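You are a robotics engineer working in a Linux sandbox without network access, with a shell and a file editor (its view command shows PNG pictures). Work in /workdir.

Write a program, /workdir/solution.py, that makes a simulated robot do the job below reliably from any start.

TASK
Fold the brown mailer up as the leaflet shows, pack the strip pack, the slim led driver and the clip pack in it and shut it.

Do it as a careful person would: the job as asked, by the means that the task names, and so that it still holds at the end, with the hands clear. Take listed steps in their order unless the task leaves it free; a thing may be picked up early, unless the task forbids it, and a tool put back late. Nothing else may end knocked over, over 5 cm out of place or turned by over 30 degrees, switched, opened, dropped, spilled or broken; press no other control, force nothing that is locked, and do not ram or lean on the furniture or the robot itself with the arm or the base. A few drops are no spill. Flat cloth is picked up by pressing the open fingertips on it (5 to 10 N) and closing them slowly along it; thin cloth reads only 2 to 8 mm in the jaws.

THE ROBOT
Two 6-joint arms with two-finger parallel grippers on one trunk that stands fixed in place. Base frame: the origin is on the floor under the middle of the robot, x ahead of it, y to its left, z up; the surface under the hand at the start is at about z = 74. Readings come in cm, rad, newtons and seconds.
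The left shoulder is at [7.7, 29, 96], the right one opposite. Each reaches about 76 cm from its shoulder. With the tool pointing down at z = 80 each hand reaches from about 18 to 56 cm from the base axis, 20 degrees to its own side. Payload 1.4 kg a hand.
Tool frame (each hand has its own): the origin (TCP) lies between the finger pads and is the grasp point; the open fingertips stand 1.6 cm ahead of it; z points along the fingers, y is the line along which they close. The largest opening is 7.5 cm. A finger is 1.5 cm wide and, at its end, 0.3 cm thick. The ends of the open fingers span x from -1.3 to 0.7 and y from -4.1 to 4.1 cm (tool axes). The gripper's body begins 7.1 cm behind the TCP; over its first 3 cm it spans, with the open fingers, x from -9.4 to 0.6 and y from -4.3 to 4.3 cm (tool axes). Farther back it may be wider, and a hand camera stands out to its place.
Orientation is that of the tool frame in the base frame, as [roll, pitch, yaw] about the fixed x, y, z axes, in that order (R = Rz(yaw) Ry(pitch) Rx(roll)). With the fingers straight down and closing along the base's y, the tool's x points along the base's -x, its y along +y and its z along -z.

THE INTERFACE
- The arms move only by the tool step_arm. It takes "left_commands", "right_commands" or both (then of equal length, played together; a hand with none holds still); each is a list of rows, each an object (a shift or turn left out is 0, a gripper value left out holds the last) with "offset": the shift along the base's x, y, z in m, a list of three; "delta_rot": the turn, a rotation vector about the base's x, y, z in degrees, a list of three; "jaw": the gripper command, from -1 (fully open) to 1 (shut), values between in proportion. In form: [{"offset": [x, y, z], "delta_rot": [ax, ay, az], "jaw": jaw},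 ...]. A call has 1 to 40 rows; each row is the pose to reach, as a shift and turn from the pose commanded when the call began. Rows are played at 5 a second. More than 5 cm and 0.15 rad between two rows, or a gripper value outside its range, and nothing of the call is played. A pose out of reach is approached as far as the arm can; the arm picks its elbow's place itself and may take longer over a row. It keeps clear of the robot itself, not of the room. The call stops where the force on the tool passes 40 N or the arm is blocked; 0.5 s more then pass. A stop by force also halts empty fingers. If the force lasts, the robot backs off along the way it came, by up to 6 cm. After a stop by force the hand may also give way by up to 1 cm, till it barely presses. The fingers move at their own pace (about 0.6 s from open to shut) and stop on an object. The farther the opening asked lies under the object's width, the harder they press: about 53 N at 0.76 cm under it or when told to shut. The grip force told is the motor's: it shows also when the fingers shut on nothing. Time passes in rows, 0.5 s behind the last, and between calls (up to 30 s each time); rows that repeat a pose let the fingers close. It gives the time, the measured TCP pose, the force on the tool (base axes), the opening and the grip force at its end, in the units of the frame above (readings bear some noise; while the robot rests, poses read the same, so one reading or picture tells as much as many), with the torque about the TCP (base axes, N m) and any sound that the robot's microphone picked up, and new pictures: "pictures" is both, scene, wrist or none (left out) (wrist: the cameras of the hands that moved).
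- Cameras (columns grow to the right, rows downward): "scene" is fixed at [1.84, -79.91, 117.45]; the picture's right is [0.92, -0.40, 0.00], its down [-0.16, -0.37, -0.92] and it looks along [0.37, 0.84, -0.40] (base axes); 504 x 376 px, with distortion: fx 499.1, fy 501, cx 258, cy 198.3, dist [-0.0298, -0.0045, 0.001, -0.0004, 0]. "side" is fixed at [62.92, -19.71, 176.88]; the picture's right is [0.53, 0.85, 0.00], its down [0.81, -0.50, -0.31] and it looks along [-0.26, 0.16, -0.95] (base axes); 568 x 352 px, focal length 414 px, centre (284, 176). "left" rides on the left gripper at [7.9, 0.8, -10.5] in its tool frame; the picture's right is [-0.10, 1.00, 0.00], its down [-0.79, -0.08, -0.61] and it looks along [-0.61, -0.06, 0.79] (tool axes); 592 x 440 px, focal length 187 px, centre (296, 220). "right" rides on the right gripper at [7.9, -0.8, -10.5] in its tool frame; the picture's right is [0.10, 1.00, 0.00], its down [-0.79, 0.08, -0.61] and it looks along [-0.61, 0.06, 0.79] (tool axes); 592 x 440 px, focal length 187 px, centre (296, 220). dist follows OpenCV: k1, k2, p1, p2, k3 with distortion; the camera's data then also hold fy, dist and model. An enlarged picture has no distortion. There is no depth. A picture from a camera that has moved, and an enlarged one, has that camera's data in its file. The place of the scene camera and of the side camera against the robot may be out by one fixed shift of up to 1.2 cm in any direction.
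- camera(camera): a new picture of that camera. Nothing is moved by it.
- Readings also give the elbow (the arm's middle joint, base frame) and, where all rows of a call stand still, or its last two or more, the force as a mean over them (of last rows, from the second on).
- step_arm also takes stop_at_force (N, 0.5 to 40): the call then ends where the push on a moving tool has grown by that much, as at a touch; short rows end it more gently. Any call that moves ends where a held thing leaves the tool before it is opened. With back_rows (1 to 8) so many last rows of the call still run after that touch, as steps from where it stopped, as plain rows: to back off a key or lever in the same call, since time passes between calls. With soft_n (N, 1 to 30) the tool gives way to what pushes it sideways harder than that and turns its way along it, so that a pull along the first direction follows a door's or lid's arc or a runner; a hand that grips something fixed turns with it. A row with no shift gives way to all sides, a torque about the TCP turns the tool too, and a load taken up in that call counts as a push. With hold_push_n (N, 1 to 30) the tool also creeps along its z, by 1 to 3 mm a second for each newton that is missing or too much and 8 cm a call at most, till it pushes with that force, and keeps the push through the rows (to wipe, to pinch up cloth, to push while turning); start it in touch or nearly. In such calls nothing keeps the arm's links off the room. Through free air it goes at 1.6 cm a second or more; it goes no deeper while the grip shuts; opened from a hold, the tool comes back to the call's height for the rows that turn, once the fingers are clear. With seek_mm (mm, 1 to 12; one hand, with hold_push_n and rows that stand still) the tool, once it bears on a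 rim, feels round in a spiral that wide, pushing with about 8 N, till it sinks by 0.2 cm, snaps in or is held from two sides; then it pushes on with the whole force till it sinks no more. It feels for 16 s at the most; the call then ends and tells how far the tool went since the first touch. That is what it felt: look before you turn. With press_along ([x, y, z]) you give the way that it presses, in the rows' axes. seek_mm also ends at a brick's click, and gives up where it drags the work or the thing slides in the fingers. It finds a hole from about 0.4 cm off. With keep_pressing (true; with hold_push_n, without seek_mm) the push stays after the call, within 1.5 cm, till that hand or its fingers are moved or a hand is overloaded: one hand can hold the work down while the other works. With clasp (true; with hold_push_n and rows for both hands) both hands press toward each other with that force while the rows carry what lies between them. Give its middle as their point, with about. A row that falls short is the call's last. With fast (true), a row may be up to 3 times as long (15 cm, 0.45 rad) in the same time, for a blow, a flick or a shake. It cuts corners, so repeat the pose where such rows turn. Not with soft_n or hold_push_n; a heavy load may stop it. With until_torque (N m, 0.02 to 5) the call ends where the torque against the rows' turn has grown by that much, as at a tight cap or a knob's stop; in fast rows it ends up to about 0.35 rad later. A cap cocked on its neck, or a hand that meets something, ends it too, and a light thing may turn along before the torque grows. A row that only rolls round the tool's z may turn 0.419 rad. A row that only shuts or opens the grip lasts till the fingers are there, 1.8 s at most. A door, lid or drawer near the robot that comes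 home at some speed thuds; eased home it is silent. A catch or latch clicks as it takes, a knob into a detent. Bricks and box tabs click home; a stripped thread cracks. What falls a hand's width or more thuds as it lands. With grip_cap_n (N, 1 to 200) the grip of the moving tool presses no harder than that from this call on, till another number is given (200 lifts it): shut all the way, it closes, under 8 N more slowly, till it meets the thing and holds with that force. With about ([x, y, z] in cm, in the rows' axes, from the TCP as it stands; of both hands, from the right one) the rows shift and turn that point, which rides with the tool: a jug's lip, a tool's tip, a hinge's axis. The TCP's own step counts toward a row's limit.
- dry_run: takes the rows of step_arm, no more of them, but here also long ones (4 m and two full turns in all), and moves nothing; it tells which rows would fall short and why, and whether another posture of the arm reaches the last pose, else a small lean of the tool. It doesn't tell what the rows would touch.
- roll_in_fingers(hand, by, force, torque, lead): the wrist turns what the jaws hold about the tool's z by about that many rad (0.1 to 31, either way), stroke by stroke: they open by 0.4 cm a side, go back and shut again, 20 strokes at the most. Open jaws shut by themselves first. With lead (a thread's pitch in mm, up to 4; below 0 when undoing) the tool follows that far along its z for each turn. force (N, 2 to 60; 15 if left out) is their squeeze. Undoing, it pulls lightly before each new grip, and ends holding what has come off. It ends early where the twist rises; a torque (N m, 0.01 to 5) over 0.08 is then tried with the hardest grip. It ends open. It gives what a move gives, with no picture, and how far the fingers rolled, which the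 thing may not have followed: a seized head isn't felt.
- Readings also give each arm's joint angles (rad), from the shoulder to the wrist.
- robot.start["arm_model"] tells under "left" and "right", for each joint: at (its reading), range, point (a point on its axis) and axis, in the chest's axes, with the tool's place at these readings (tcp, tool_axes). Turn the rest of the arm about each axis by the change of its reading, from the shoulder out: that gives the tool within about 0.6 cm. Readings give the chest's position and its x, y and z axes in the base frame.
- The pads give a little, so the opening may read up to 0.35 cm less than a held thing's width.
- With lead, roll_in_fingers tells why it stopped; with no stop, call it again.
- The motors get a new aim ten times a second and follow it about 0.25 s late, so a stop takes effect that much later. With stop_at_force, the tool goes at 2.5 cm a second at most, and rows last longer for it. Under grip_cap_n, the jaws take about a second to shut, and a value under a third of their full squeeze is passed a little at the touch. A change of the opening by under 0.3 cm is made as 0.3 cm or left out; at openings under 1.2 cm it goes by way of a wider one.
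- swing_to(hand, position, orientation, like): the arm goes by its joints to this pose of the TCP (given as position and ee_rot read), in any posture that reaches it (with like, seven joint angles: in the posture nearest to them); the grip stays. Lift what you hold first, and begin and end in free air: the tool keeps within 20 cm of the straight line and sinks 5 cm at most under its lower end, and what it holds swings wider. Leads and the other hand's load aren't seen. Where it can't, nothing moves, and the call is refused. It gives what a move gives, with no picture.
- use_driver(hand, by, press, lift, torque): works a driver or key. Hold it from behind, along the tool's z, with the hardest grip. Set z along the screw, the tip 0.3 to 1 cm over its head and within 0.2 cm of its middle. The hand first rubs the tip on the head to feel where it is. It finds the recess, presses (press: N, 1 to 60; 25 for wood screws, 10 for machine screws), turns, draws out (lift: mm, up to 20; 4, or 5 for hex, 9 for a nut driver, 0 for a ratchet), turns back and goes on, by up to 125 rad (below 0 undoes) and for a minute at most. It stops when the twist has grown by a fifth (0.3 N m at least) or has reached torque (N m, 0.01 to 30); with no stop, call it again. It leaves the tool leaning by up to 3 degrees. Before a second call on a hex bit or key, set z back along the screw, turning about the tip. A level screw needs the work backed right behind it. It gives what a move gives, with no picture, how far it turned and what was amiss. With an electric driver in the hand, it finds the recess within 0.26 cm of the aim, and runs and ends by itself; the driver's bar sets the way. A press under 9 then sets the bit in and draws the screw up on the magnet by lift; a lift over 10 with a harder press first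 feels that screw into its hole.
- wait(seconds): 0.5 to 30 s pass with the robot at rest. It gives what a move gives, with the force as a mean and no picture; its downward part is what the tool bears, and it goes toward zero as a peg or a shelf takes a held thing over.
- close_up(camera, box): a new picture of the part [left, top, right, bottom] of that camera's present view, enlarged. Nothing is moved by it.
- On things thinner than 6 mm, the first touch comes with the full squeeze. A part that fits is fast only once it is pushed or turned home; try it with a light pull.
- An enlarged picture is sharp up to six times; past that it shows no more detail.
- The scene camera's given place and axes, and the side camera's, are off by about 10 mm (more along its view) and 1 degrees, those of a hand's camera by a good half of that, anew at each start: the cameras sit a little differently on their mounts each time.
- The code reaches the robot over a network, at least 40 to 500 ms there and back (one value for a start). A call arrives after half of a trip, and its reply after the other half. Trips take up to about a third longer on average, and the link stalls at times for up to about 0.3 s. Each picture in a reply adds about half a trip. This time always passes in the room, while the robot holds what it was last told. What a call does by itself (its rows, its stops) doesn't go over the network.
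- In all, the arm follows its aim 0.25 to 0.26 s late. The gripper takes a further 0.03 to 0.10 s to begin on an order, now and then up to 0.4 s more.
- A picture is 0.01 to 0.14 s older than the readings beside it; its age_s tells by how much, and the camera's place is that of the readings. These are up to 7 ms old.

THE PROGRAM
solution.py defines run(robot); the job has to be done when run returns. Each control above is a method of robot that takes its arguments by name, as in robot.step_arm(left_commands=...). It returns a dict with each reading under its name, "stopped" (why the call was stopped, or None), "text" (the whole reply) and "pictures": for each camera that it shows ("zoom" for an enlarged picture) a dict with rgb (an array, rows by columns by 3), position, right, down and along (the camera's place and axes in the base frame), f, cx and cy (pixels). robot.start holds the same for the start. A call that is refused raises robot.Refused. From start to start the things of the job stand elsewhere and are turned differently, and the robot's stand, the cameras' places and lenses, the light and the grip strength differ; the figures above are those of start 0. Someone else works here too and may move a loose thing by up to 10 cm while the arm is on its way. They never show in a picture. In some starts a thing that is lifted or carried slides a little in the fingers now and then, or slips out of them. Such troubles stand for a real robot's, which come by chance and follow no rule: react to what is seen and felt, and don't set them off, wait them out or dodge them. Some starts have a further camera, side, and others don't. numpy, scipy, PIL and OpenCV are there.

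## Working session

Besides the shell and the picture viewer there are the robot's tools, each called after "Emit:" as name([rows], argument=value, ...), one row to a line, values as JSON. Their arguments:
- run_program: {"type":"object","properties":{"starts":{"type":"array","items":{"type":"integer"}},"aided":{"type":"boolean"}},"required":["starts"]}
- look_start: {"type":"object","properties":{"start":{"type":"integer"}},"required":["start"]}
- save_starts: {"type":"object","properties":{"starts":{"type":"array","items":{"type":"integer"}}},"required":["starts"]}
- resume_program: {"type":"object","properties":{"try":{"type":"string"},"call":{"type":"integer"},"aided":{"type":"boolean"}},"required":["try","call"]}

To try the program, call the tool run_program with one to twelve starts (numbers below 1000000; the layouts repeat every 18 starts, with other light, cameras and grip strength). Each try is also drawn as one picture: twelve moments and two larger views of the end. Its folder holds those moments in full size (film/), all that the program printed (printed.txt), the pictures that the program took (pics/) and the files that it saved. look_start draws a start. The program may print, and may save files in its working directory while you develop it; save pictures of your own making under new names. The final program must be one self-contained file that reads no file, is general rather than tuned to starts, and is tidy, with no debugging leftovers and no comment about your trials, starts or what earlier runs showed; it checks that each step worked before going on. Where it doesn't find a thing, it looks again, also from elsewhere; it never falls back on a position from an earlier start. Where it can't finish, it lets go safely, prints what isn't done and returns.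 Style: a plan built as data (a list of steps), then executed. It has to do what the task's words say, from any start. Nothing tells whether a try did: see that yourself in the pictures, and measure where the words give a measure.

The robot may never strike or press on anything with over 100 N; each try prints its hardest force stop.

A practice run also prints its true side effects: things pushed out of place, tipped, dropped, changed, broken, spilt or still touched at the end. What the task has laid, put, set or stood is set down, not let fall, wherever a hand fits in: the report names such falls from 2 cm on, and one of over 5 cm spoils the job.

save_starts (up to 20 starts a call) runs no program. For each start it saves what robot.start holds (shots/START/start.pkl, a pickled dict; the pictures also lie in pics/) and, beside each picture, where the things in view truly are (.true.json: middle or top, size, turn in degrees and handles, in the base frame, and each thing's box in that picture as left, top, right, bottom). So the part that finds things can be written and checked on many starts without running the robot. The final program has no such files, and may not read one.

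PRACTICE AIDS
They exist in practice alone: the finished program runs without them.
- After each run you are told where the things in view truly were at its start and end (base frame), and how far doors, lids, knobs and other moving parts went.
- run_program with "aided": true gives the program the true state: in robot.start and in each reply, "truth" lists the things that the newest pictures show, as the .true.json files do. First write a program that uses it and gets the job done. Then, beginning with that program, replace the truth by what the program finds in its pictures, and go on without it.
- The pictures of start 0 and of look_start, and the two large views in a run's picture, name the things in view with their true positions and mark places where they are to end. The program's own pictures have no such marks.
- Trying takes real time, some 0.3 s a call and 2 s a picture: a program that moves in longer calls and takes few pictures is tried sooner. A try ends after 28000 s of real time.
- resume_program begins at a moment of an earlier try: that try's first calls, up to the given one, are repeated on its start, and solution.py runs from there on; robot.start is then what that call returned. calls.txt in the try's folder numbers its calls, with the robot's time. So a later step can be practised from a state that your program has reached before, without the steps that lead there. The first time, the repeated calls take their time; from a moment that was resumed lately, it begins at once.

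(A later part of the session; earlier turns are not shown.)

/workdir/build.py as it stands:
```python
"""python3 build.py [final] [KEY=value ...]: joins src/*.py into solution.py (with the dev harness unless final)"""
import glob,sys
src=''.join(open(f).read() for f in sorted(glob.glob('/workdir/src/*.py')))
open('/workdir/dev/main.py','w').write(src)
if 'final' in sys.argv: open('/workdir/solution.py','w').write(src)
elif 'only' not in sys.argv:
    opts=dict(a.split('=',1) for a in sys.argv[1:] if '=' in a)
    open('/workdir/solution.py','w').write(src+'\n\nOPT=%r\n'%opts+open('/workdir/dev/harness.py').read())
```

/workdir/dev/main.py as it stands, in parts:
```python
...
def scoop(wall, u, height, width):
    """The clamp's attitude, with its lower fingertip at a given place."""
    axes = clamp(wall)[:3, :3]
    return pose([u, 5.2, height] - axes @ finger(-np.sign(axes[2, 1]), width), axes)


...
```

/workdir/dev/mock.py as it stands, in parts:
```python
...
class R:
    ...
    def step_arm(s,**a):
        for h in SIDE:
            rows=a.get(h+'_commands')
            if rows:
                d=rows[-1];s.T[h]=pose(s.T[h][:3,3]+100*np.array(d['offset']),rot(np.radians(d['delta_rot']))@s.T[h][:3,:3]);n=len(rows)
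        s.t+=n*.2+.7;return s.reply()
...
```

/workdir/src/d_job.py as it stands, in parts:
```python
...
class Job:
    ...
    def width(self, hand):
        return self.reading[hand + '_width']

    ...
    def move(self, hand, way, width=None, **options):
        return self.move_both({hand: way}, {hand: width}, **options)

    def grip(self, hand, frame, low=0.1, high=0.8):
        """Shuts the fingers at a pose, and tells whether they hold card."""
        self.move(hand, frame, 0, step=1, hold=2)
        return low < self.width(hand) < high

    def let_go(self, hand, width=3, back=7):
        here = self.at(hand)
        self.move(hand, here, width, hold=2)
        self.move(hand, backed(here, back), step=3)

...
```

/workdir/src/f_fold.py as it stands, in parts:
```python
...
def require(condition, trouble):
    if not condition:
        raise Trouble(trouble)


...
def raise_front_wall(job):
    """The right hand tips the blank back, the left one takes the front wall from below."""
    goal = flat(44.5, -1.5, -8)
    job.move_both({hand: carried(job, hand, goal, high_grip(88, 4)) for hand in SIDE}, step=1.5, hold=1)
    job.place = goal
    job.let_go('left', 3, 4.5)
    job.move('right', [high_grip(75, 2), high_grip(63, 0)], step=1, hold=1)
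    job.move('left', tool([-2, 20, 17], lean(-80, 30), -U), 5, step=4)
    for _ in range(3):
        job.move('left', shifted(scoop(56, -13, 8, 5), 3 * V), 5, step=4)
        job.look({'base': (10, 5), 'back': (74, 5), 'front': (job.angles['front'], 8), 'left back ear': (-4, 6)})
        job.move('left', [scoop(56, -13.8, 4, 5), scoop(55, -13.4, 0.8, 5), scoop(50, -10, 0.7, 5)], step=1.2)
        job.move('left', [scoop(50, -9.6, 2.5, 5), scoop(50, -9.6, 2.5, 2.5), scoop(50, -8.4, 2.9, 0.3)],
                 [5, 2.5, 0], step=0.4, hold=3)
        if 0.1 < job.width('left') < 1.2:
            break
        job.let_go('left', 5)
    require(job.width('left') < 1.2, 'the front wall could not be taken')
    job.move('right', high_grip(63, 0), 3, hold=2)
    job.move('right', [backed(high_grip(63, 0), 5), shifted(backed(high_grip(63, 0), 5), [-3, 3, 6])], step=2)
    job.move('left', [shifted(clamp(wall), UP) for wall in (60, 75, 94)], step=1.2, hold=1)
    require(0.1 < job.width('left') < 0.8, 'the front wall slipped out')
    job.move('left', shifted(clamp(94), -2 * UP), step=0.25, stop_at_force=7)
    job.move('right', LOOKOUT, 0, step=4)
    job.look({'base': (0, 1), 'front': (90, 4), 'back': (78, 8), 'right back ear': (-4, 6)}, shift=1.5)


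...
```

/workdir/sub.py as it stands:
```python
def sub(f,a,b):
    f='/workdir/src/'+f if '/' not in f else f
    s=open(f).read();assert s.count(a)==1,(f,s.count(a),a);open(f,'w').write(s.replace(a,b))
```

```bash
cd /workdir && ./L 220 | sed -n '14,80p'
```

```text
#82 137s take_back_ear:988/grip:680 R[9.1 10.9 1.9] lag[0.1 -0.1 0.3] F[-4 0 0] w0.22 Rbe=44
#83 139s take_back_ear:989 L[8.0 3.1 11.8] lag[0.0 0.1 -0.2] F[-2 0 -2] w0.00 
#84 141s raise_back_wall:1015 L[-0.7 16.1 16.1] lag[0.1 0.0 0.1] F[3 -1 1] w3.01 
#85 144s raise_back_wall:1016 R[9.7 15.6 3.6] lag[-0.7 -0.4 0.1] F[2 -1 -1] w0.22 box[3.3 -4.9 4.3] Rbe=38 back=68 base=3
#86 151s raise_back_wall:1018 L[9.2 17.2 9.0] lag[0.0 0.0 0.0] F[0 -0 1] w3.01 box[-0.3 0.8 -1.8] 
  LOOK raise_back_wall:1020 0.2s err[-0.09 -0.13 -0.36] back 70/69 base 0/3 Rbe 40/38 
#89 154s raise_back_wall:1022 L[7.2 11.7 3.7] lag[0.0 0.1 0.0] F[-1 1 1] w3.01 
#90 156s raise_back_wall:1023/grip:680 L[7.2 11.6 3.6] lag[0.0 0.1 0.0] F[-1 0 1] w0.19 
#91 157s raise_back_wall:1027 R[5.9 11.2 3.6] lag[0.1 0.0 0.1] F[-2 0 2] w3.01 Rbe=22
#92 159s raise_back_wall:1028 R[3.9 17.0 6.8] lag[0.1 0.1 -0.1] F[-1 -1 -1] w3.01 
#93 160s raise_back_wall:1029 L[5.6 11.6 3.8] lag[-0.1 -0.0 0.0] F[4 1 -1] w0.22 box[-0.3 -0.3 -0.7] back=89
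#94 166s raise_back_wall:1031 R[4.8 17.1 9.6] lag[-0.1 -0.1 0.0] F[-4 -2 -0] w4.50 box[-0.4 -0.3 -0.7] 
  LOOK raise_back_wall:1032 0.2s err[-0.12 0.01 0.43] back 90/89 base 1/2 Rbe 20/22 
#97 168s raise_back_wall:1033 R[5.1 11.5 4.1] lag[0.1 -0.1 0.2] F[-1 1 2] w4.50 
#98 169s raise_back_wall:1034/grip:680 R[5.8 11.5 4.0] lag[-0.1 -0.0 0.2] F[-3 0 1] w0.19 box[-0.3 0.1 -0.5] Rbe=-2 Lbe=2
=== call 99, 171 s: crease the back wall
#100 173s crease_back_wall:1047 L[14.1 11.8 3.9] lag[-0.1 0.2 0.1] F[-5 2 2] w0.22 R[15.2 11.5 4.1] lag[-0.0 -0.0 0.2] F[0 2 1] w0.19 box[8.7 -0.2 1.7] 
  LOOK crease_back_wall:1049 0.2s err[-0.05 0.12 0.21] back 91/90 base 0/2 Lbe 0/0 Rbe 0/-1 
#103 181s crease_back_wall:1050/bend:1043 L[1.7 9.8 3.2] lag[2.0 -1.2 2.0] F[-4 3 26] w0.22 R[1.4 9.8 2.9] lag[1.7 -1.3 1.7] F[-4 1 21] w0.22 box[-1.9 -0.1 -0.2] Rbe=-79 back=161 Lbe=-79 base=0
#104 186s crease_back_wall:1051/bend:1043 L[5.3 11.7 3.7] lag[-0.1 0.2 -0.1] F[3 2 -2] w0.19 R[5.4 11.6 3.8] lag[-0.1 0.0 -0.0] F[3 3 0] w0.19 box[-0.2 0.0 -1.3] Rbe=10 back=89 Lbe=13
=== call 105, 187 s: raise the front wall
#106 188s raise_front_wall:1058 L[5.6 9.6 3.8] lag[0.2 0.2 0.0] F[-6 1 1] w0.19 R[2.6 13.5 3.9] lag[-0.0 -0.1 0.0] F[-1 1 -0] w0.19 box[-1.8 -1.2 -8.2] Rbe=2 back=87 Lbe=6
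#107 190s raise_front_wall:1060/let_go:685 L[6.0 11.9 3.9] lag[0.0 0.0 0.0] F[1 -0 -0] w3.01 box[-0.0 0.1 -1.4] Lbe=-2
#108 191s raise_front_wall:1060/let_go:686 L[5.7 15.0 6.8] lag[-0.2 0.0 -0.3] F[-0 -1 -2] w3.01 box[-0.0 0.1 -1.4] 
#109 193s raise_front_wall:1061 R[7.8 11.5 3.6] lag[0.2 -0.1 0.1] F[-5 0 1] w0.19 box[0.1 0.3 -1.0] Rbe=-3 back=72 base=7
#110 197s raise_front_wall:1062 L[-2.0 20.0 16.9] lag[0.0 0.0 -0.1] F[5 2 0] w4.99 box[0.1 0.3 -0.8] 
#111 201s raise_front_wall:1064 L[-11.1 8.2 9.3] lag[-0.1 0.0 -0.1] F[2 -0 -0] w4.99 box[0.1 0.3 -0.8] 
  LOOK raise_front_wall:1065 0.2s err[0.22 -0.01 0.51] base 7/7 back 73/72 front 1/1 Lbe -4/-2 
#114 204s raise_front_wall:1066 L[-8.4 5.4 2.0] lag[-0.3 0.2 -0.3] F[-3 1 3] w5.02 box[0.4 -0.0 -0.1] 
#115 208s raise_front_wall:1067 L[-8.0 5.1 3.5] lag[0.3 -0.1 0.5] F[-3 2 4] w0.87 box[0.7 -0.1 -0.4] front=29 back=73 Louter=2
#116 209s raise_front_wall:1073 R[7.4 11.6 3.3] lag[-0.1 0.0 -0.2] F[5 0 -2] w3.01 box[0.7 -0.1 -0.8] Rbe=-5
#117 211s raise_front_wall:1074 R[6.2 18.0 12.6] lag[0.0 -0.1 -0.0] F[6 1 -2] w3.01 box[0.7 -0.1 -0.8] 
#118 214s raise_front_wall:1075 L[-4.9 5.1 4.2] lag[0.8 -0.1 0.3] F[-2 -0 2] w0.84 box[1.8 -0.3 -1.2] front=76 base=4
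STOPPED raise the front wall Trouble('the front wall slipped out')
final {'Rfe': 0, 'Router': 0, 'Rtop': 0, 'Rinner': 0, 'front': 76, 'Rbe': -5, 'back': 74, 'Lfe': 1, 'Rwing': 0, 'Louter': 1, 'Ltop': 0, 'Lbe': -2, 'Linner': 0, 'Lwing': 0, 'lid': 0, 'tuck': 0, 'base': 4}
```

```bash
cd /workdir && cut -c1-200 runs/055_start2/log.txt | head -50; grep -n "def scoop" -A22 dev/paths.py | tail -40; grep -n "def clamp" -A8 dev/paths.py | tail -12
```

```text
state off by [-2.1, -0.62, 4.36, 1.78, 0.63, -2.48, 5.59]
resumed /workdir/states/126.9_51.54_17.91_84.02_51.05_-17.82_83.89.pkl
round #53 t=136.1 left [-11.72, 8.22, 9.13] lag [0.03, 0.02, 0.29] F [0.9, 1.0, 1.0] box [0.1, 0.1, 1.3] 0.0 11 {'back': 74}
under #54 t=139.1 left [-9.76, 5.37, 1.68] lag [-0.17, 0.17, 0.1] F [-2.4, 0.5, 1.9] box [0.2, 0.1, 1.0] -1.0 7 {'back': 71}
lifted #55 t=140.4 left [-9.07, 5.26, 3.48] lag [-0.32, 0.06, -0.09] F [0.5, -1.1, -2.8] box [0.4, 0.0, 1.6] -1.0 13 {'back': 77}
clamp #58 t=142.8 left [-8.06, 5.1, 3.72] lag [0.22, -0.1, 0.63] F [-4.0, 1.4, 3.9] box [0.8, -0.1, 0.4] -1.0 2 {'front': 46, 'back': 67}
width 0.25
free #60 t=146.5 right [6.35, -17.98, 12.56] lag [0.14, 0.08, -0.08] F [6.2, -0.1, -1.5] box [0.9, -0.1, 0.4] -1.0 2 {'front': 45, 'Rbe': -4}
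upright #61 t=149.0 left [-4.64, 4.96, 5.0] lag [1.21, -0.24, 0.56] F [-2.5, -0.2, 1.6] box [1.5, -0.3, 0.4] -2.0 2 {'front': 83, 'Rbe': -4, 'back': 68, 'Lbe': -4}
  note #62: ["stopped in row 5 (left hand): the force on the tool changed by as much as was asked; the commanded pose now lies on the row's line, as far along as the tool got"]
  stopped: stopped in row 5 (left hand): the force on the tool changed by as much as was asked; the commanded pose now lies on the row's line, as far along as the tool got
down #62 t=150.7 left [-4.66, 4.89, 4.58] lag [0.0, 0.0, 0.0] F [-0.8, 0.9, 2.4] box [1.4, -0.3, 0.2] -2.0 0 {'front': 86, 'Rbe': -4, 'back': 68, 'Lbe': -4}
box at [45.9, -1.9] -9.9
[-6.25, 5.86, 5.95] [-5.9, 6.0, 4.34]
SAVED clamped call 65 t 152.7
166:def scoop(th,u,z,w):
167-    """clamp's axes for a wall at th; the lower fingertip's edge at (u, z)"""
168-    R=clamp(th=th)[:3,:3];return pose(np.array([u,5.2,z])-R@[.08,-np.sign(R[2,1])*w/2,1.6],R)
169-def touch_down(b,h,T,F=7,most=3):
170-    b.go(**{h:shifted(T,[0,0,-most])},step=.25,opts={'stop_at_force':F});b.tell('down',h);return b.now(h)
171-def settle(b,h,T,n=1,dz=0):
172-    """aims beyond T (left-hand terms) by what the hand lags"""
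173-    T=side(h,T)
174-    for i in range(n):
175-        N,A=b.now(h),b.aim(h);R=T[:3,:3]@N[:3,:3].T;p=A[:3,3]+T[:3,3]-N[:3,3];p[2]=T[2,3]+dz
176-        b.go(**{h:pose(p,R@A[:3,:3])},step=.6,hold=1)
177-    b.tell('settled',h);b.held=b.aim(h)
178-def carry(b,o,x,y,az):
179-    M=rel(b,x,y,az);A=b.aim(o);b.go(**{o:[shifted(A,[0,0,.4]),shifted(M@A,[0,0,.4]),M@A]},step=1.5,hold=1);b.B=b.B@M;b.tell('carried',o)
180-def raise_side(b,h):
181-    o=other(h);A=b.aim(o)
182-    def L(oo,phi,al,w,F):
183-        T,n=roller(oo,phi,al,w);return load(b,h,T,F*n,[.3,-w/2,1.6])
184-    S=lambda v,z:pose(np.array([-2.5,v,z])-across(50)@END,across(50))
185-    b.go(**{o:shifted(A,[0,0,2.8]),h:side(h,S(27,6))},jaw={h:1},step=3)
186-    G(b,h,[S(26,.9),S(22,.9)],0,'under',step=1.3)
187-    b.go(**{o:A,h:side(h,roller(18,0,50,0)[0])},step=1)
188-    G(b,h,[L(a,0,50,0,1.2+a/60) for a in(30,45,60,75,90)],0,'outer',step=1.5,hold=1)
104:def clamp(back=0,v=6,r=4.2,g=33,th=90):
105-    """grip on the front wall from above, camera outward"""
106-    g=np.radians(g);F=frames(FL,{'front':th})['front'];up=np.array([-1.,0,0]);out=np.array([0,1.,0])
107-    return F@tool([-5.9-r,v,0],-np.cos(g)*up-np.sin(g)*out,np.cos(g)*out-np.sin(g)*up,[0,0,0])@pose([0,0,-back])
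108-def fold_ear(b,h,wall,th,ep0,top=165):
109-    def L(ep):
110-        T,n=swept(wall,th,ep);return load(b,h,T,n*max(0,.8+.024*ep))
111-    S=swept(wall,th,ep0-18)[0]
112-    G(b,h,[shifted(S,[0,7,6]),shifted(S,[0,3,.5])],0,step=3)
```

View /workdir/runs/073_start2/film.png

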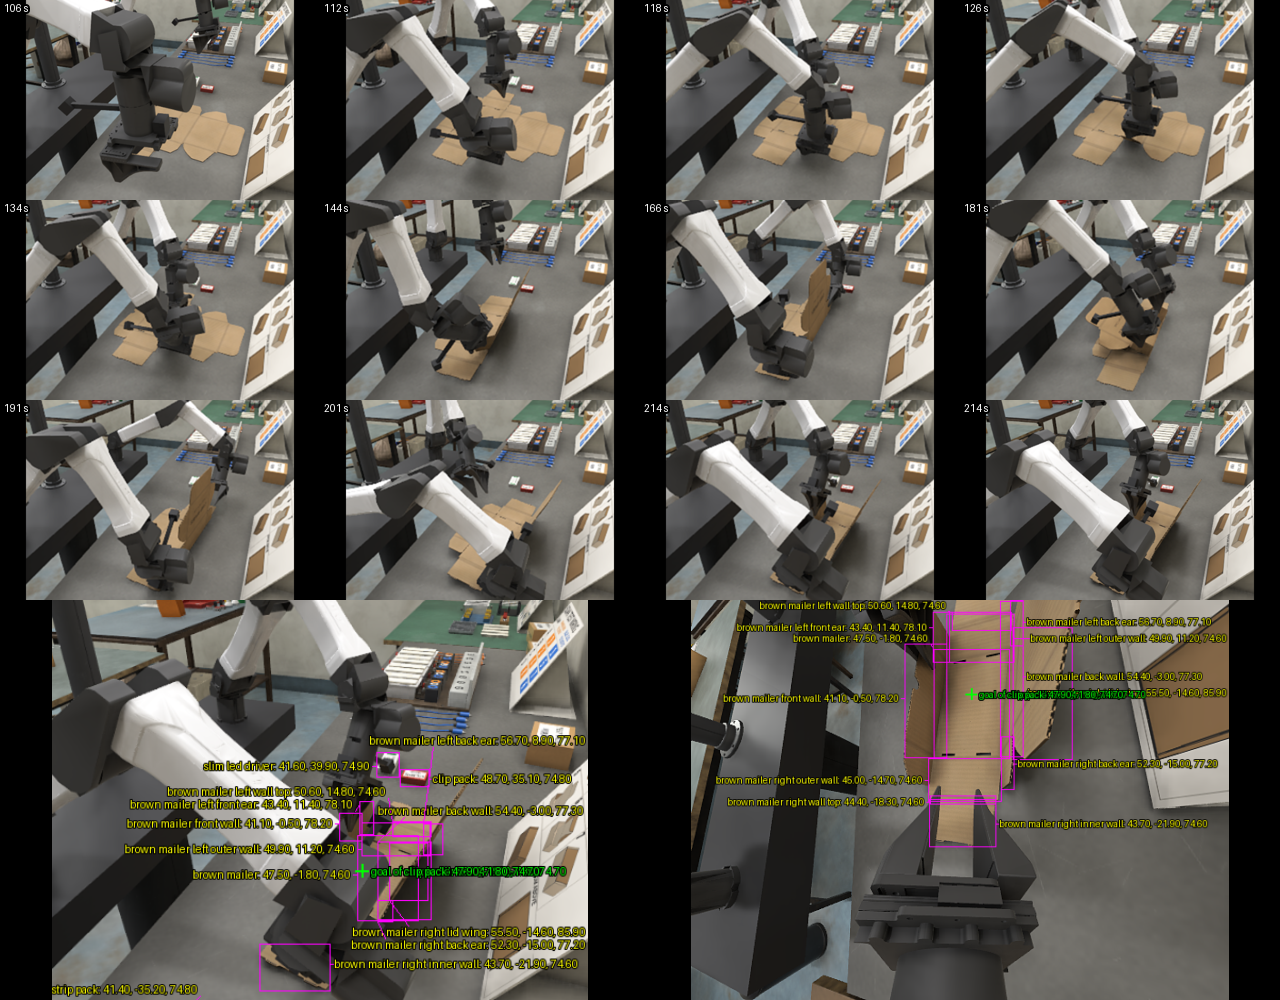

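```bash
cd /workdir && grep -n "'lifted'" -B8 -A14 -r dev/*.py runs/055_start2/*.py 2>/dev/null | head -70; ls runs/055_start2
```

```text
dev/paths.py-81-    g=np.radians(g);return fear(th,ep)@tool([-5.9-r,9.49+d,off],[np.sin(g),-np.cos(g),0],[-np.cos(g),-np.sin(g),0],[0,0,0])@pose([0,0,-back])
dev/paths.py-82-def lift_ear(b,h,u,top,g,w=4.,N=6):
dev/paths.py-83-    """pries the ear at u up to top degrees and ends with the lower pad flat under it, leaning by g"""
dev/paths.py-84-    P=(u,9.49);z=catch(b,h,P,90,5.56,0,-1,w,N,14)
dev/paths.py-85-    def L(th,r=5.3,N=N):
dev/paths.py-86-        a=np.radians(th);d=np.array([0,np.cos(a),np.sin(a)]);n=np.array([0,-np.sin(a),np.cos(a)]);t=th/top
dev/paths.py-87-        T,edge=at_pad(np.array([*P,z])+r*d,-90,14+(90-top-14)*t,w,g*t*t,-1)
dev/paths.py-88-        return load(b,h,T,-N*(1-.6*t)*d+min(.3*th,1.5)*n,edge)
dev/paths.py:89:    G(b,h,[L(th) for th in (3,7,12)],step=.3,tag='lifted')
dev/paths.py-90-    G(b,h,[L(th) for th in np.linspace(18,top,6)],step=.5,tag='top')
dev/paths.py-91-def grip(wall,th,ep,g,r,d,cam,back=0,off=0):
dev/paths.py-92-    """pose on the left ear of a wall; cam=1: camera toward the wall's top"""
dev/paths.py-93-    s=1 if wall=='back' else -1;up=np.array([s,0,0.]);out=np.array([0,1.,0]);g=np.radians(g)
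dev/paths.py-94-    F=frames(FL,{wall:th,'left %s ear'%wall:ep})['left %s ear'%wall]
dev/paths.py-95-    return F@tool([s*(5.9+r),9.49+d,off],-np.sin(g)*up-np.cos(g)*out,cam*(np.cos(g)*up-np.sin(g)*out),[0,0,0])@pose([0,0,-back])
dev/paths.py-96-def earframe(wall,th,ep): return frames(FL,{wall:th,'left %s ear'%wall:ep})['left %s ear'%wall]
dev/paths.py-97-def sweep(wall,th,ep,az,tilt,x,rho=4.5,r=1.4,off=.35):
dev/paths.py-98-    s=1 if wall=='back' else -1;F=earframe(wall,th,ep)
dev/paths.py-99-    return tool(apply(F,[s*(5.9+r),9.49+rho,-off]),lean(az,tilt),hz(x)),F[:3,2]
dev/paths.py-100-SWEEP={'back':([-30,20,60,100,135,165],[[-90,38,200,2.4],[-90,38,215,2.2],[-88,36,242,1.6],[-65,33,250,1.4],[-54,35,258,1.4],[-41,41,258,1.4]]),
dev/paths.py-101-       'front':([-30,20,60,100,135,165],[[-70,34,240,2.2],[-70,34,240,2.0],[-80,32,250,1.6],[-86,27,255,1.4],[-92,27,255,1.4],[-100,25,255,1.4]])}
dev/paths.py-102-def swept(wall,th,ep,off=.35,rho=4.5):
dev/paths.py-103-    e,v=SWEEP[wall];az,tilt,x,r=[np.interp(ep,e,c) for c in np.transpose(v)];return sweep(wall,th,ep,az,tilt,x,rho,r,off)
--
dev/paths.py-207-    G(b,h,ears2(),0,'ears',hold=3);log('width',b.r[h+'_width'])
dev/paths.py-208-def let_go(b,h,w=3,d=7):
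dev/paths.py-209-    A=b.now(h);b.go(**{h:A},jaw={h:jawof(w)},hold=2);b.go(**{h:A@pose([0,0,-d])},step=3);b.tell('let go',h)
dev/paths.py-210-def raise_side(b,h):
dev/paths.py-211-    o=other(h);A=b.aim(o)
dev/paths.py-212-    def L(oo,phi,al,w,F):
dev/paths.py-213-        T,n=roller(oo,phi,al,w);return load(b,h,T,F*n,[.3,-w/2,1.6])
dev/paths.py-214-    S=lambda v,z:pose(np.array([-2.5,v,z])-across(50)@END,across(50))
dev/paths.py:215:    b.go(**{o:shifted(A,[0,0,2.5]),h:side(h,S(27,6))},jaw={h:1},step=3);b.tell('lifted',o)
dev/paths.py-216-    G(b,h,[S(26,.9),S(22,.9)],0,'under',step=1.3)
dev/paths.py-217-    b.go(**{o:A,h:side(h,roller(18,0,50,0)[0])},step=1)
dev/paths.py-218-    G(b,h,[L(a,0,50,0,1.2+a/60) for a in(30,45)],0,'outer',step=1.5)
dev/paths.py-219-def behind(th,back=0):
dev/paths.py-220-    return tool(apply(frames(FL,{'back':th})['lid'],[23.2,7.2,-.14]),lean(-82,62),hz(180),[.7,0,1.6])@pose([0,0,-back])
dev/paths.py-221-def repush(b,h,th0,top=87):
dev/paths.py-222-    G(b,h,[shifted(behind(th0-8,7),[-5,2,1]),behind(th0-8,5),behind(th0-8)],0,'behind',step=3)
dev/paths.py-223-    G(b,h,[behind(t) for t in(80,top)],0,'up',step=1.2,hold=1)
dev/paths.py-224-    G(b,h,[behind(83),behind(81),behind(81,7)],0,'off',step=2)
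dev/paths.py-225-def astride(z,u=-1): return tool([u,9.5,z],lean(0,26),hz(180))
dev/paths.py-226-def lock_side(b,h):
dev/paths.py-227-    say=lambda:log(b.r[h+'_width'],b.r[h+'_grasp_force'])
dev/paths.py-228-    raise_side(b,h);locate(b);cup_side(b,h);roll(b,h,(105,120,135))
dev/paths.py-229-    G(b,h,[Sq(15,4.6,1.6),Sq(8,4.2,1.0)],[4.6,4.2],'deep',step=.5)
--
runs/055_start2/solution.py-2-from paths import *
runs/055_start2/solution.py-3-@guarded
runs/055_start2/solution.py-4-def run(b):
runs/055_start2/solution.py-5-    h='left';o=other(h);s=SIDE[h];b.n=52
runs/055_start2/solution.py-6-    P=lambda th,ep,back=0:pinch(th,ep,46,3.7,2.1,back)
runs/055_start2/solution.py-7-    b.B=pose([44.57,-1.38,74+TH/2],rot([0,0,np.radians(-8.4)]));b.cmd={o:b.cal[o].told(b.W()@side(o,P(63,0))),h:b.at(h)}
runs/055_start2/solution.py-8-    G(b,h,[tool([-2,20,17],lean(-80,30),hz(180)),shifted(scoop(56,-13,8,3),[0,3,0])],3,'round',step=4)
runs/055_start2/solution.py-9-    G(b,h,[scoop(56,-13.8,4,3),scoop(56,-13.6,.8,3),scoop(54,-10.8,.7,3)],3,'under',step=1.2)
runs/055_start2/solution.py:10:    G(b,h,[scoop(50,-9.9,2.6,3)],3,'lifted',step=.8);snap(b,(-6,5,3),30)
runs/055_start2/solution.py-11-    G(b,h,[scoop(50,-8.4,3,.3)],0,'clamp',step=.4,hold=3);need(b,h)
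runs/055_start2/solution.py-12-    G(b,o,P(63,0),3,hold=2);G(b,o,[P(63,0,5),shifted(P(63,0,5),[-3,3,6])],3,'free',step=2)
runs/055_start2/solution.py-13-    G(b,h,[shifted(clamp(th=a),[0,0,1.5]) for a in(60,75,91)],0,'upright',step=1.2,hold=1)
runs/055_start2/solution.py-14-    T=touch_down(b,h,side(h,shifted(clamp(th=91),[0,0,1.5])));locate(b);log(fmt(b.now(h)[:3,3]),fmt(clamp()[:3,3]));snap(b)
runs/055_start2/solution.py-15-    b.save('clamped')
calls.txt
film
film.png
log.txt
pics
printed.txt
solution.py
trace.pkl
```

```bash
cd /workdir && ls runs/073_start2 runs/073_start2/film && tail -8 runs/073_start2/calls.txt | cut -c1-400 && cat > solution.py <<'E'
import cv2
def run(robot):
    s=robot.start
    print(s['left_width'],s['left_grasp_force'])
    r=robot.close_up(camera='left',box=[196,170,396,320])
    r=robot.close_up(camera='right',box=[296,0,592,260])
    for j in (1,1,0.5,1):
        r=robot.step_arm(left_commands=[{'jaw':j}]*4)
        print(j,r['left_width'],r['left_grasp_force'])
    r=robot.close_up(camera='left',box=[196,170,396,320])
E
```

```text
runs/073_start2:
calls.txt
film
film.png
log.txt
looks.pkl
pics
printed.txt
solution.py
views.pkl

runs/073_start2/film:
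00_106s.png
01_112s.png
02_118s.png
03_126s.png
04_134s.png
05_144s.png
06_166s.png
07_181s.png
08_191s.png
09_201s.png
10_214s.png
11_214s.png
111 200.7 s step_arm
112 201.0 s camera
113 201.3 s camera
114 204.4 s step_arm
115 207.9 s step_arm
116 209.2 s step_arm
117 211.4 s step_arm
118 213.9 s step_arm
```

Emit:
resume_program(try="073_start2", call=115, aided=true)

```text
start 2: the program ran to its end; ended at 220 s after 7 calls; force stops 0; side effects: mailer front is still touched; mailer right back ear is still touched; picture: runs/074_start2/film.png
truly, at the start (base frame, cm): brown mailer middle [36.3, 6.1, 74.1], turned -97.0 degrees; strip pack middle [26.1, -25.4, 74.8], turned -113.0 degrees; brown mailer inside top [36.7, 6.0, 74.3], turned -97.0 degrees; slim led driver middle [41.6, 39.9, 74.9], turned -89.0 degrees; clip pack middle [58.9, 34.8, 74.8], turned 174.0 degrees; brown mailer right front ear middle [25.9, -4.9, 74.1], turned to -0.0 degrees (shut 90.0, open 0.0); blue plug middle [26.3, 65.8, 74.7], turned -90.0 degrees; brown mailer right outer wall middle [34.8, -7.0, 74.1], turned to -0.0 degrees (shut 90.0, open 0.0); brown mailer right wall top middle [34.4, -10.7, 74.1], turned to 0.0 degrees (shut 90.0, open 0.0); brown mailer right inner wall middle [33.9, -14.3, 74.1], turned to 0.0 degrees (shut 90.0, open 0.0); brown mailer front wall middle [27.2, 7.1, 74.1], turned to 0.0 degrees (shut 90.0, open 0.0); blue test lead middle [40.7, 65.7, 74.3]; brown mailer right back ear middle [44.0, -7.0, 74.1], turned to 0.0 degrees (shut 90.0, open 0.0); brown mailer back wall middle [45.5, 5.0, 74.1], turned to -0.0 degrees (shut 90.0, open 0.0); brown mailer left front ear middle [28.7, 19.2, 74.1], turned to -0.0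 degrees (shut 90.0, open 0.0); brown mailer right lid wing middle [53.3, -7.2, 74.1], turned to 0.0 degrees (shut 90.0, open 0.0)
truly, at the end (base frame, cm): brown mailer middle [46.2, -1.4, 75.0], turned -100.0 degrees; strip pack middle [41.4, -35.2, 74.8], turned -179.0 degrees; brown mailer inside top [46.6, -1.5, 75.1], turned -100.0 degrees; slim led driver middle [41.6, 39.9, 74.9], turned -89.0 degrees; clip pack middle [48.7, 35.1, 74.8], turned 180.0 degrees; brown mailer right back ear middle [51.5, -14.5, 77.4], turned to -2.7 degrees (shut 90.0, open 0.0); brown mailer front wall middle [38.1, 0.0, 78.0], turned to 38.2 degrees (shut 90.0, open 0.0); brown mailer left front ear middle [40.2, 11.9, 77.7], turned to 0.7 degrees (shut 90.0, open 0.0); brown mailer right lid wing middle [55.4, -14.1, 85.9], turned to 0.1 degrees (shut 90.0, open 0.0); brown mailer right outer wall middle [44.1, -14.4, 75.2], turned to -0.2 degrees (shut 90.0, open 0.0); brown mailer right wall top middle [43.4, -18.1, 75.3], turned to -0.0 degrees (shut 90.0, open 0.0); brown mailer right inner wall middle [42.8, -21.6, 75.3], turned to -0.0 degrees (shut 90.0, open 0.0); brown mailer left outer wall middle [48.4, 11.6, 74.8], turned to 1.1 degrees (shut 90.0, open 0.0); brown mailer back wall middle [53.4, -2.6, 77.4], turned to 71.8 degrees (shut 90.0, open 0.0); brown mailer left wall top middle [49.0, 15.2, 74.8], turned to 0.0 degrees (shut 90.0, open 0.0); brown mailer lid middle [57.2, -3.1, 85.6], turned to -0.2 degrees (shut 90.0, open 0.0)
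truly, parts that move: brown mailer right front ear turns from 90 (shut) to 0 (open) degrees: -0 at the start, -0 to 0.1 on the way, 0.1 at the end; brown mailer right outer wall turns from 90 (shut) to 0 (open) degrees: -0 at the start, -0.2 to 0.1 on the way, -0.2 at the end; brown mailer right wall top turns from 90 (shut) to 0 (open) degrees: 0 at the start, 0 to 0 on the way, -0 at the end; brown mailer right inner wall turns from 90 (shut) to 0 (open) degrees: 0 at the start, 0 to 0 on the way, -0 at the end; brown mailer front wall turns from 90 (shut) to 0 (open) degrees: 0 at the start, 0 to 38.2 on the way, 38.2 at the end; brown mailer right back ear turns from 90 (shut) to 0 (open) degrees: 0 at the start, -79.4 to 48.8 on the way, -2.7 at the end; brown mailer back wall turns from 90 (shut) to 0 (open) degrees: -0 at the start, -0 to 161.4 on the way, 71.8 at the end; brown mailer left front ear turns from 90 (shut) to 0 (open) degrees: -0 at the start, -0 to 0.7 on the way, 0.7 at the end
0.87 8.1
1 0.87 7.9
1 0.87 7.8
0.5 1.89 1.2
1 0.31 11.7
```

```bash
cd /workdir && cat > solution.py <<'E'
def run(robot):
    for j in (0.92,1,0.8,1,0.7,1,0.8,1):
        r=robot.step_arm(left_commands=[{'jaw':j}]*3)
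        print(j,r['left_width'],r['left_grasp_force'],r['right_width'],r['right_grasp_force'])
E
```

```text
(no output)
```

Emit:
resume_program(try="073_start2", call=115, aided=false)

```text
start 2: the program ran to its end; ended at 234 s after 8 calls; force stops 0; side effects: mailer front is still touched; mailer right back ear is still touched; picture: runs/075_start2/film.png
truly, at the start (base frame, cm): brown mailer middle [36.3, 6.1, 74.1], turned -97.0 degrees; strip pack middle [26.1, -25.4, 74.8], turned -113.0 degrees; brown mailer inside top [36.7, 6.0, 74.3], turned -97.0 degrees; slim led driver middle [41.6, 39.9, 74.9], turned -89.0 degrees; clip pack middle [58.9, 34.8, 74.8], turned 174.0 degrees; brown mailer right front ear middle [25.9, -4.9, 74.1], turned to -0.0 degrees (shut 90.0, open 0.0); blue plug middle [26.3, 65.8, 74.7], turned -90.0 degrees; brown mailer right outer wall middle [34.8, -7.0, 74.1], turned to -0.0 degrees (shut 90.0, open 0.0); brown mailer right wall top middle [34.4, -10.7, 74.1], turned to 0.0 degrees (shut 90.0, open 0.0); brown mailer right inner wall middle [33.9, -14.3, 74.1], turned to 0.0 degrees (shut 90.0, open 0.0); brown mailer front wall middle [27.2, 7.1, 74.1], turned to 0.0 degrees (shut 90.0, open 0.0); blue test lead middle [40.7, 65.7, 74.3]; brown mailer right back ear middle [44.0, -7.0, 74.1], turned to 0.0 degrees (shut 90.0, open 0.0); brown mailer back wall middle [45.5, 5.0, 74.1], turned to -0.0 degrees (shut 90.0, open 0.0); brown mailer left front ear middle [28.7, 19.2, 74.1], turned to -0.0 degrees (shut 90.0, open 0.0); brown mailer right lid wing middle [53.3, -7.2, 74.1], turned to 0.0 degrees (shut 90.0, open 0.0)
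truly, at the end (base frame, cm): brown mailer middle [46.0, -1.3, 75.2], turned -99.0 degrees; strip pack middle [41.4, -35.2, 74.8], turned -179.0 degrees; brown mailer inside top [46.4, -1.4, 75.3], turned -99.0 degrees; slim led driver middle [41.6, 39.9, 74.9], turned -89.0 degrees; clip pack middle [48.7, 35.1, 74.8], turned 180.0 degrees; brown mailer right back ear middle [51.2, -14.4, 77.4], turned to -2.7 degrees (shut 90.0, open 0.0); brown mailer front wall middle [37.9, 0.0, 78.5], turned to 37.2 degrees (shut 90.0, open 0.0); brown mailer left front ear middle [40.0, 12.0, 78.3], turned to 0.7 degrees (shut 90.0, open 0.0); brown mailer right lid wing middle [55.2, -14.0, 85.8], turned to 0.1 degrees (shut 90.0, open 0.0); brown mailer right outer wall middle [43.8, -14.4, 75.5], turned to -0.3 degrees (shut 90.0, open 0.0); brown mailer right wall top middle [43.2, -18.0, 75.5], turned to -0.0 degrees (shut 90.0, open 0.0); brown mailer right inner wall middle [42.6, -21.6, 75.6], turned to -0.0 degrees (shut 90.0, open 0.0); brown mailer left outer wall middle [48.1, 11.7, 75.1], turned to 1.1 degrees (shut 90.0, open 0.0); brown mailer back wall middle [53.1, -2.5, 77.4], turned to 73.5 degrees (shut 90.0, open 0.0); brown mailer left wall top middle [48.7, 15.3, 75.1], turned to 0.0 degrees (shut 90.0, open 0.0); brown mailer lid middle [57.0, -2.9, 85.6], turned to -0.2 degrees (shut 90.0, open 0.0)
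truly, parts that move: brown mailer right front ear turns from 90 (shut) to 0 (open) degrees: -0 at the start, -0 to -0 on the way, -0 at the end; brown mailer right outer wall turns from 90 (shut) to 0 (open) degrees: -0 at the start, -0.3 to -0 on the way, -0.3 at the end; brown mailer right wall top turns from 90 (shut) to 0 (open) degrees: 0 at the start, 0 to 0 on the way, -0 at the end; brown mailer right inner wall turns from 90 (shut) to 0 (open) degrees: 0 at the start, 0 to 0 on the way, -0 at the end; brown mailer front wall turns from 90 (shut) to 0 (open) degrees: 0 at the start, 0 to 39.1 on the way, 37.2 at the end; brown mailer right back ear turns from 90 (shut) to 0 (open) degrees: 0 at the start, -2.9 to 0 on the way, -2.7 at the end; brown mailer back wall turns from 90 (shut) to 0 (open) degrees: -0 at the start, -0 to 74.7 on the way, 73.5 at the end; brown mailer left front ear turns from 90 (shut) to 0 (open) degrees: -0 at the start, -0 to 0.7 on the way, 0.7 at the end
0.92 0.87 8.1 0.19 58.3
1 0.87 6.7 0.19 58.0
0.8 0.87 7.0 0.19 57.4
1 0.87 7.0 0.19 57.6
0.7 0.99 5.1 0.19 58.1
1 0.22 58.0 0.19 57.9
0.8 0.74 4.0 0.19 57.9
1 0.22 45.2 0.19 58.3
```

```bash
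cd /workdir && python3 - <<'E'
from sub import sub
sub('d_job.py','''        """Shuts the fingers at a pose, and tells whether they hold card."""
        self.move(hand, frame, 0, step=1, hold=2)
        return low < self.width(hand) < high
''','''        """Shuts the fingers at a pose, anew if they stop short of a firm grip. Tells whether they hold card."""
        self.move(hand, frame, 0, step=1, hold=2)
        for _ in range(3):
            if self.reading[hand + '_grasp_force'] < 25:
                self.move(hand, frame, self.width(hand) + 0.35, hold=1)
                self.move(hand, frame, 0, hold=2)
        return low < self.width(hand) < high
''')
sub('f_fold.py','''                 [5, 2.5, 0], step=0.4, hold=3)
        if 0.1 < job.width('left') < 1.2:
            break
        job.let_go('left', 5)
    require(job.width('left') < 1.2, 'the front wall could not be taken')
''','''                 [5, 2.5, 0.9], step=0.4)
        if job.grip('left', scoop(50, -8.4, 2.9, 0.3)):
            break
        job.let_go('left', 5)
    require(job.width('left') < 0.8, 'the front wall could not be taken')
''')
E
python3 build.py fix=1
```

```text
(no output)
```

Emit:
resume_program(try="073_start2", call=105, aided=true)

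```text
start 2: the program ran to its end; ended at 642 s after 229 calls; force stops 0; side effects: none; picture: runs/076_start2/film.png
truly, at the start (base frame, cm): brown mailer middle [36.3, 6.1, 74.1], turned -97.0 degrees; strip pack middle [26.1, -25.4, 74.8], turned -113.0 degrees; brown mailer inside top [36.7, 6.0, 74.3], turned -97.0 degrees; slim led driver middle [41.6, 39.9, 74.9], turned -89.0 degrees; clip pack middle [58.9, 34.8, 74.8], turned 174.0 degrees; brown mailer right front ear middle [25.9, -4.9, 74.1], turned to -0.0 degrees (shut 90.0, open 0.0); blue plug middle [26.3, 65.8, 74.7], turned -90.0 degrees; brown mailer right outer wall middle [34.8, -7.0, 74.1], turned to -0.0 degrees (shut 90.0, open 0.0); brown mailer right wall top middle [34.4, -10.7, 74.1], turned to 0.0 degrees (shut 90.0, open 0.0); brown mailer right inner wall middle [33.9, -14.3, 74.1], turned to 0.0 degrees (shut 90.0, open 0.0); brown mailer front wall middle [27.2, 7.1, 74.1], turned to 0.0 degrees (shut 90.0, open 0.0); blue test lead middle [40.7, 65.7, 74.3]; brown mailer right back ear middle [44.0, -7.0, 74.1], turned to 0.0 degrees (shut 90.0, open 0.0); brown mailer back wall middle [45.5, 5.0, 74.1], turned to -0.0 degrees (shut 90.0, open 0.0); brown mailer left front ear middle [28.7, 19.2, 74.1], turned to -0.0 degrees (shut 90.0, open 0.0); brown mailer right lid wing middle [53.3, -7.2, 74.1], turned to 0.0 degrees (shut 90.0, open 0.0)
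truly, at the end (base frame, cm): brown mailer middle [41.2, 0.2, 74.1], turned -89.0 degrees; strip pack middle [40.9, 0.0, 76.9], turned -91.0 degrees; brown mailer inside top [41.6, 0.2, 74.3], turned -89.0 degrees; slim led driver middle [42.4, -3.6, 75.2], turned 91.0 degrees; clip pack middle [43.7, 5.0, 75.1], turned 94.0 degrees; brown mailer left wall top middle [41.1, 9.7, 80.8], turned to 92.8 degrees (shut 90.0, open 0.0); brown mailer right wall top middle [41.3, -9.3, 80.9], turned to 86.5 degrees (shut 90.0, open 0.0); brown mailer left lid wing middle [40.8, 8.5, 79.3], turned to 99.8 degrees (shut 90.0, open 0.0); brown mailer left front ear middle [37.8, 9.7, 77.4], turned to 89.5 degrees (shut 90.0, open 0.0); brown mailer right lid wing middle [41.0, -7.8, 79.3], turned to 107.6 degrees (shut 90.0, open 0.0); brown mailer left outer wall middle [41.1, 10.1, 77.5], turned to 89.6 degrees (shut 90.0, open 0.0); brown mailer right front ear middle [38.0, -9.4, 77.4], turned to 89.5 degrees (shut 90.0, open 0.0); brown mailer left inner wall middle [41.1, 9.3, 77.5], turned to 86.6 degrees (shut 90.0, open 0.0); brown mailer right outer wall middle [41.3, -9.7, 77.5], turned to 89.6 degrees (shut 90.0, open 0.0); brown mailer right inner wall middle [41.3, -8.9, 77.6], turned to 92.9 degrees (shut 90.0, open 0.0); brown mailer left back ear middle [44.3, 9.8, 77.3], turned to 89.5 degrees (shut 90.0, open 0.0)
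truly, parts that move: brown mailer right front ear turns from 90 (shut) to 0 (open) degrees: -0 at the start, -0 to 172 on the way, 89.5 at the end; brown mailer right outer wall turns from 90 (shut) to 0 (open) degrees: -0 at the start, -0.2 to 90.4 on the way, 89.6 at the end; brown mailer right wall top turns from 90 (shut) to 0 (open) degrees: 0 at the start, 0 to 99.5 on the way, 86.5 at the end; brown mailer right inner wall turns from 90 (shut) to 0 (open) degrees: 0 at the start, 0 to 106.2 on the way, 92.9 at the end; brown mailer front wall turns from 90 (shut) to 0 (open) degrees: 0 at the start, 0 to 92.1 on the way, 89.2 at the end; brown mailer right back ear turns from 90 (shut) to 0 (open) degrees: 0 at the start, -79.4 to 171.6 on the way, 89.5 at the end; brown mailer back wall turns from 90 (shut) to 0 (open) degrees: -0 at the start, -0 to 161.4 on the way, 91 at the end; brown mailer left front ear turns from 90 (shut) to 0 (open) degrees: -0 at the start, -0 to 172 on the way, 89.5 at the end
```

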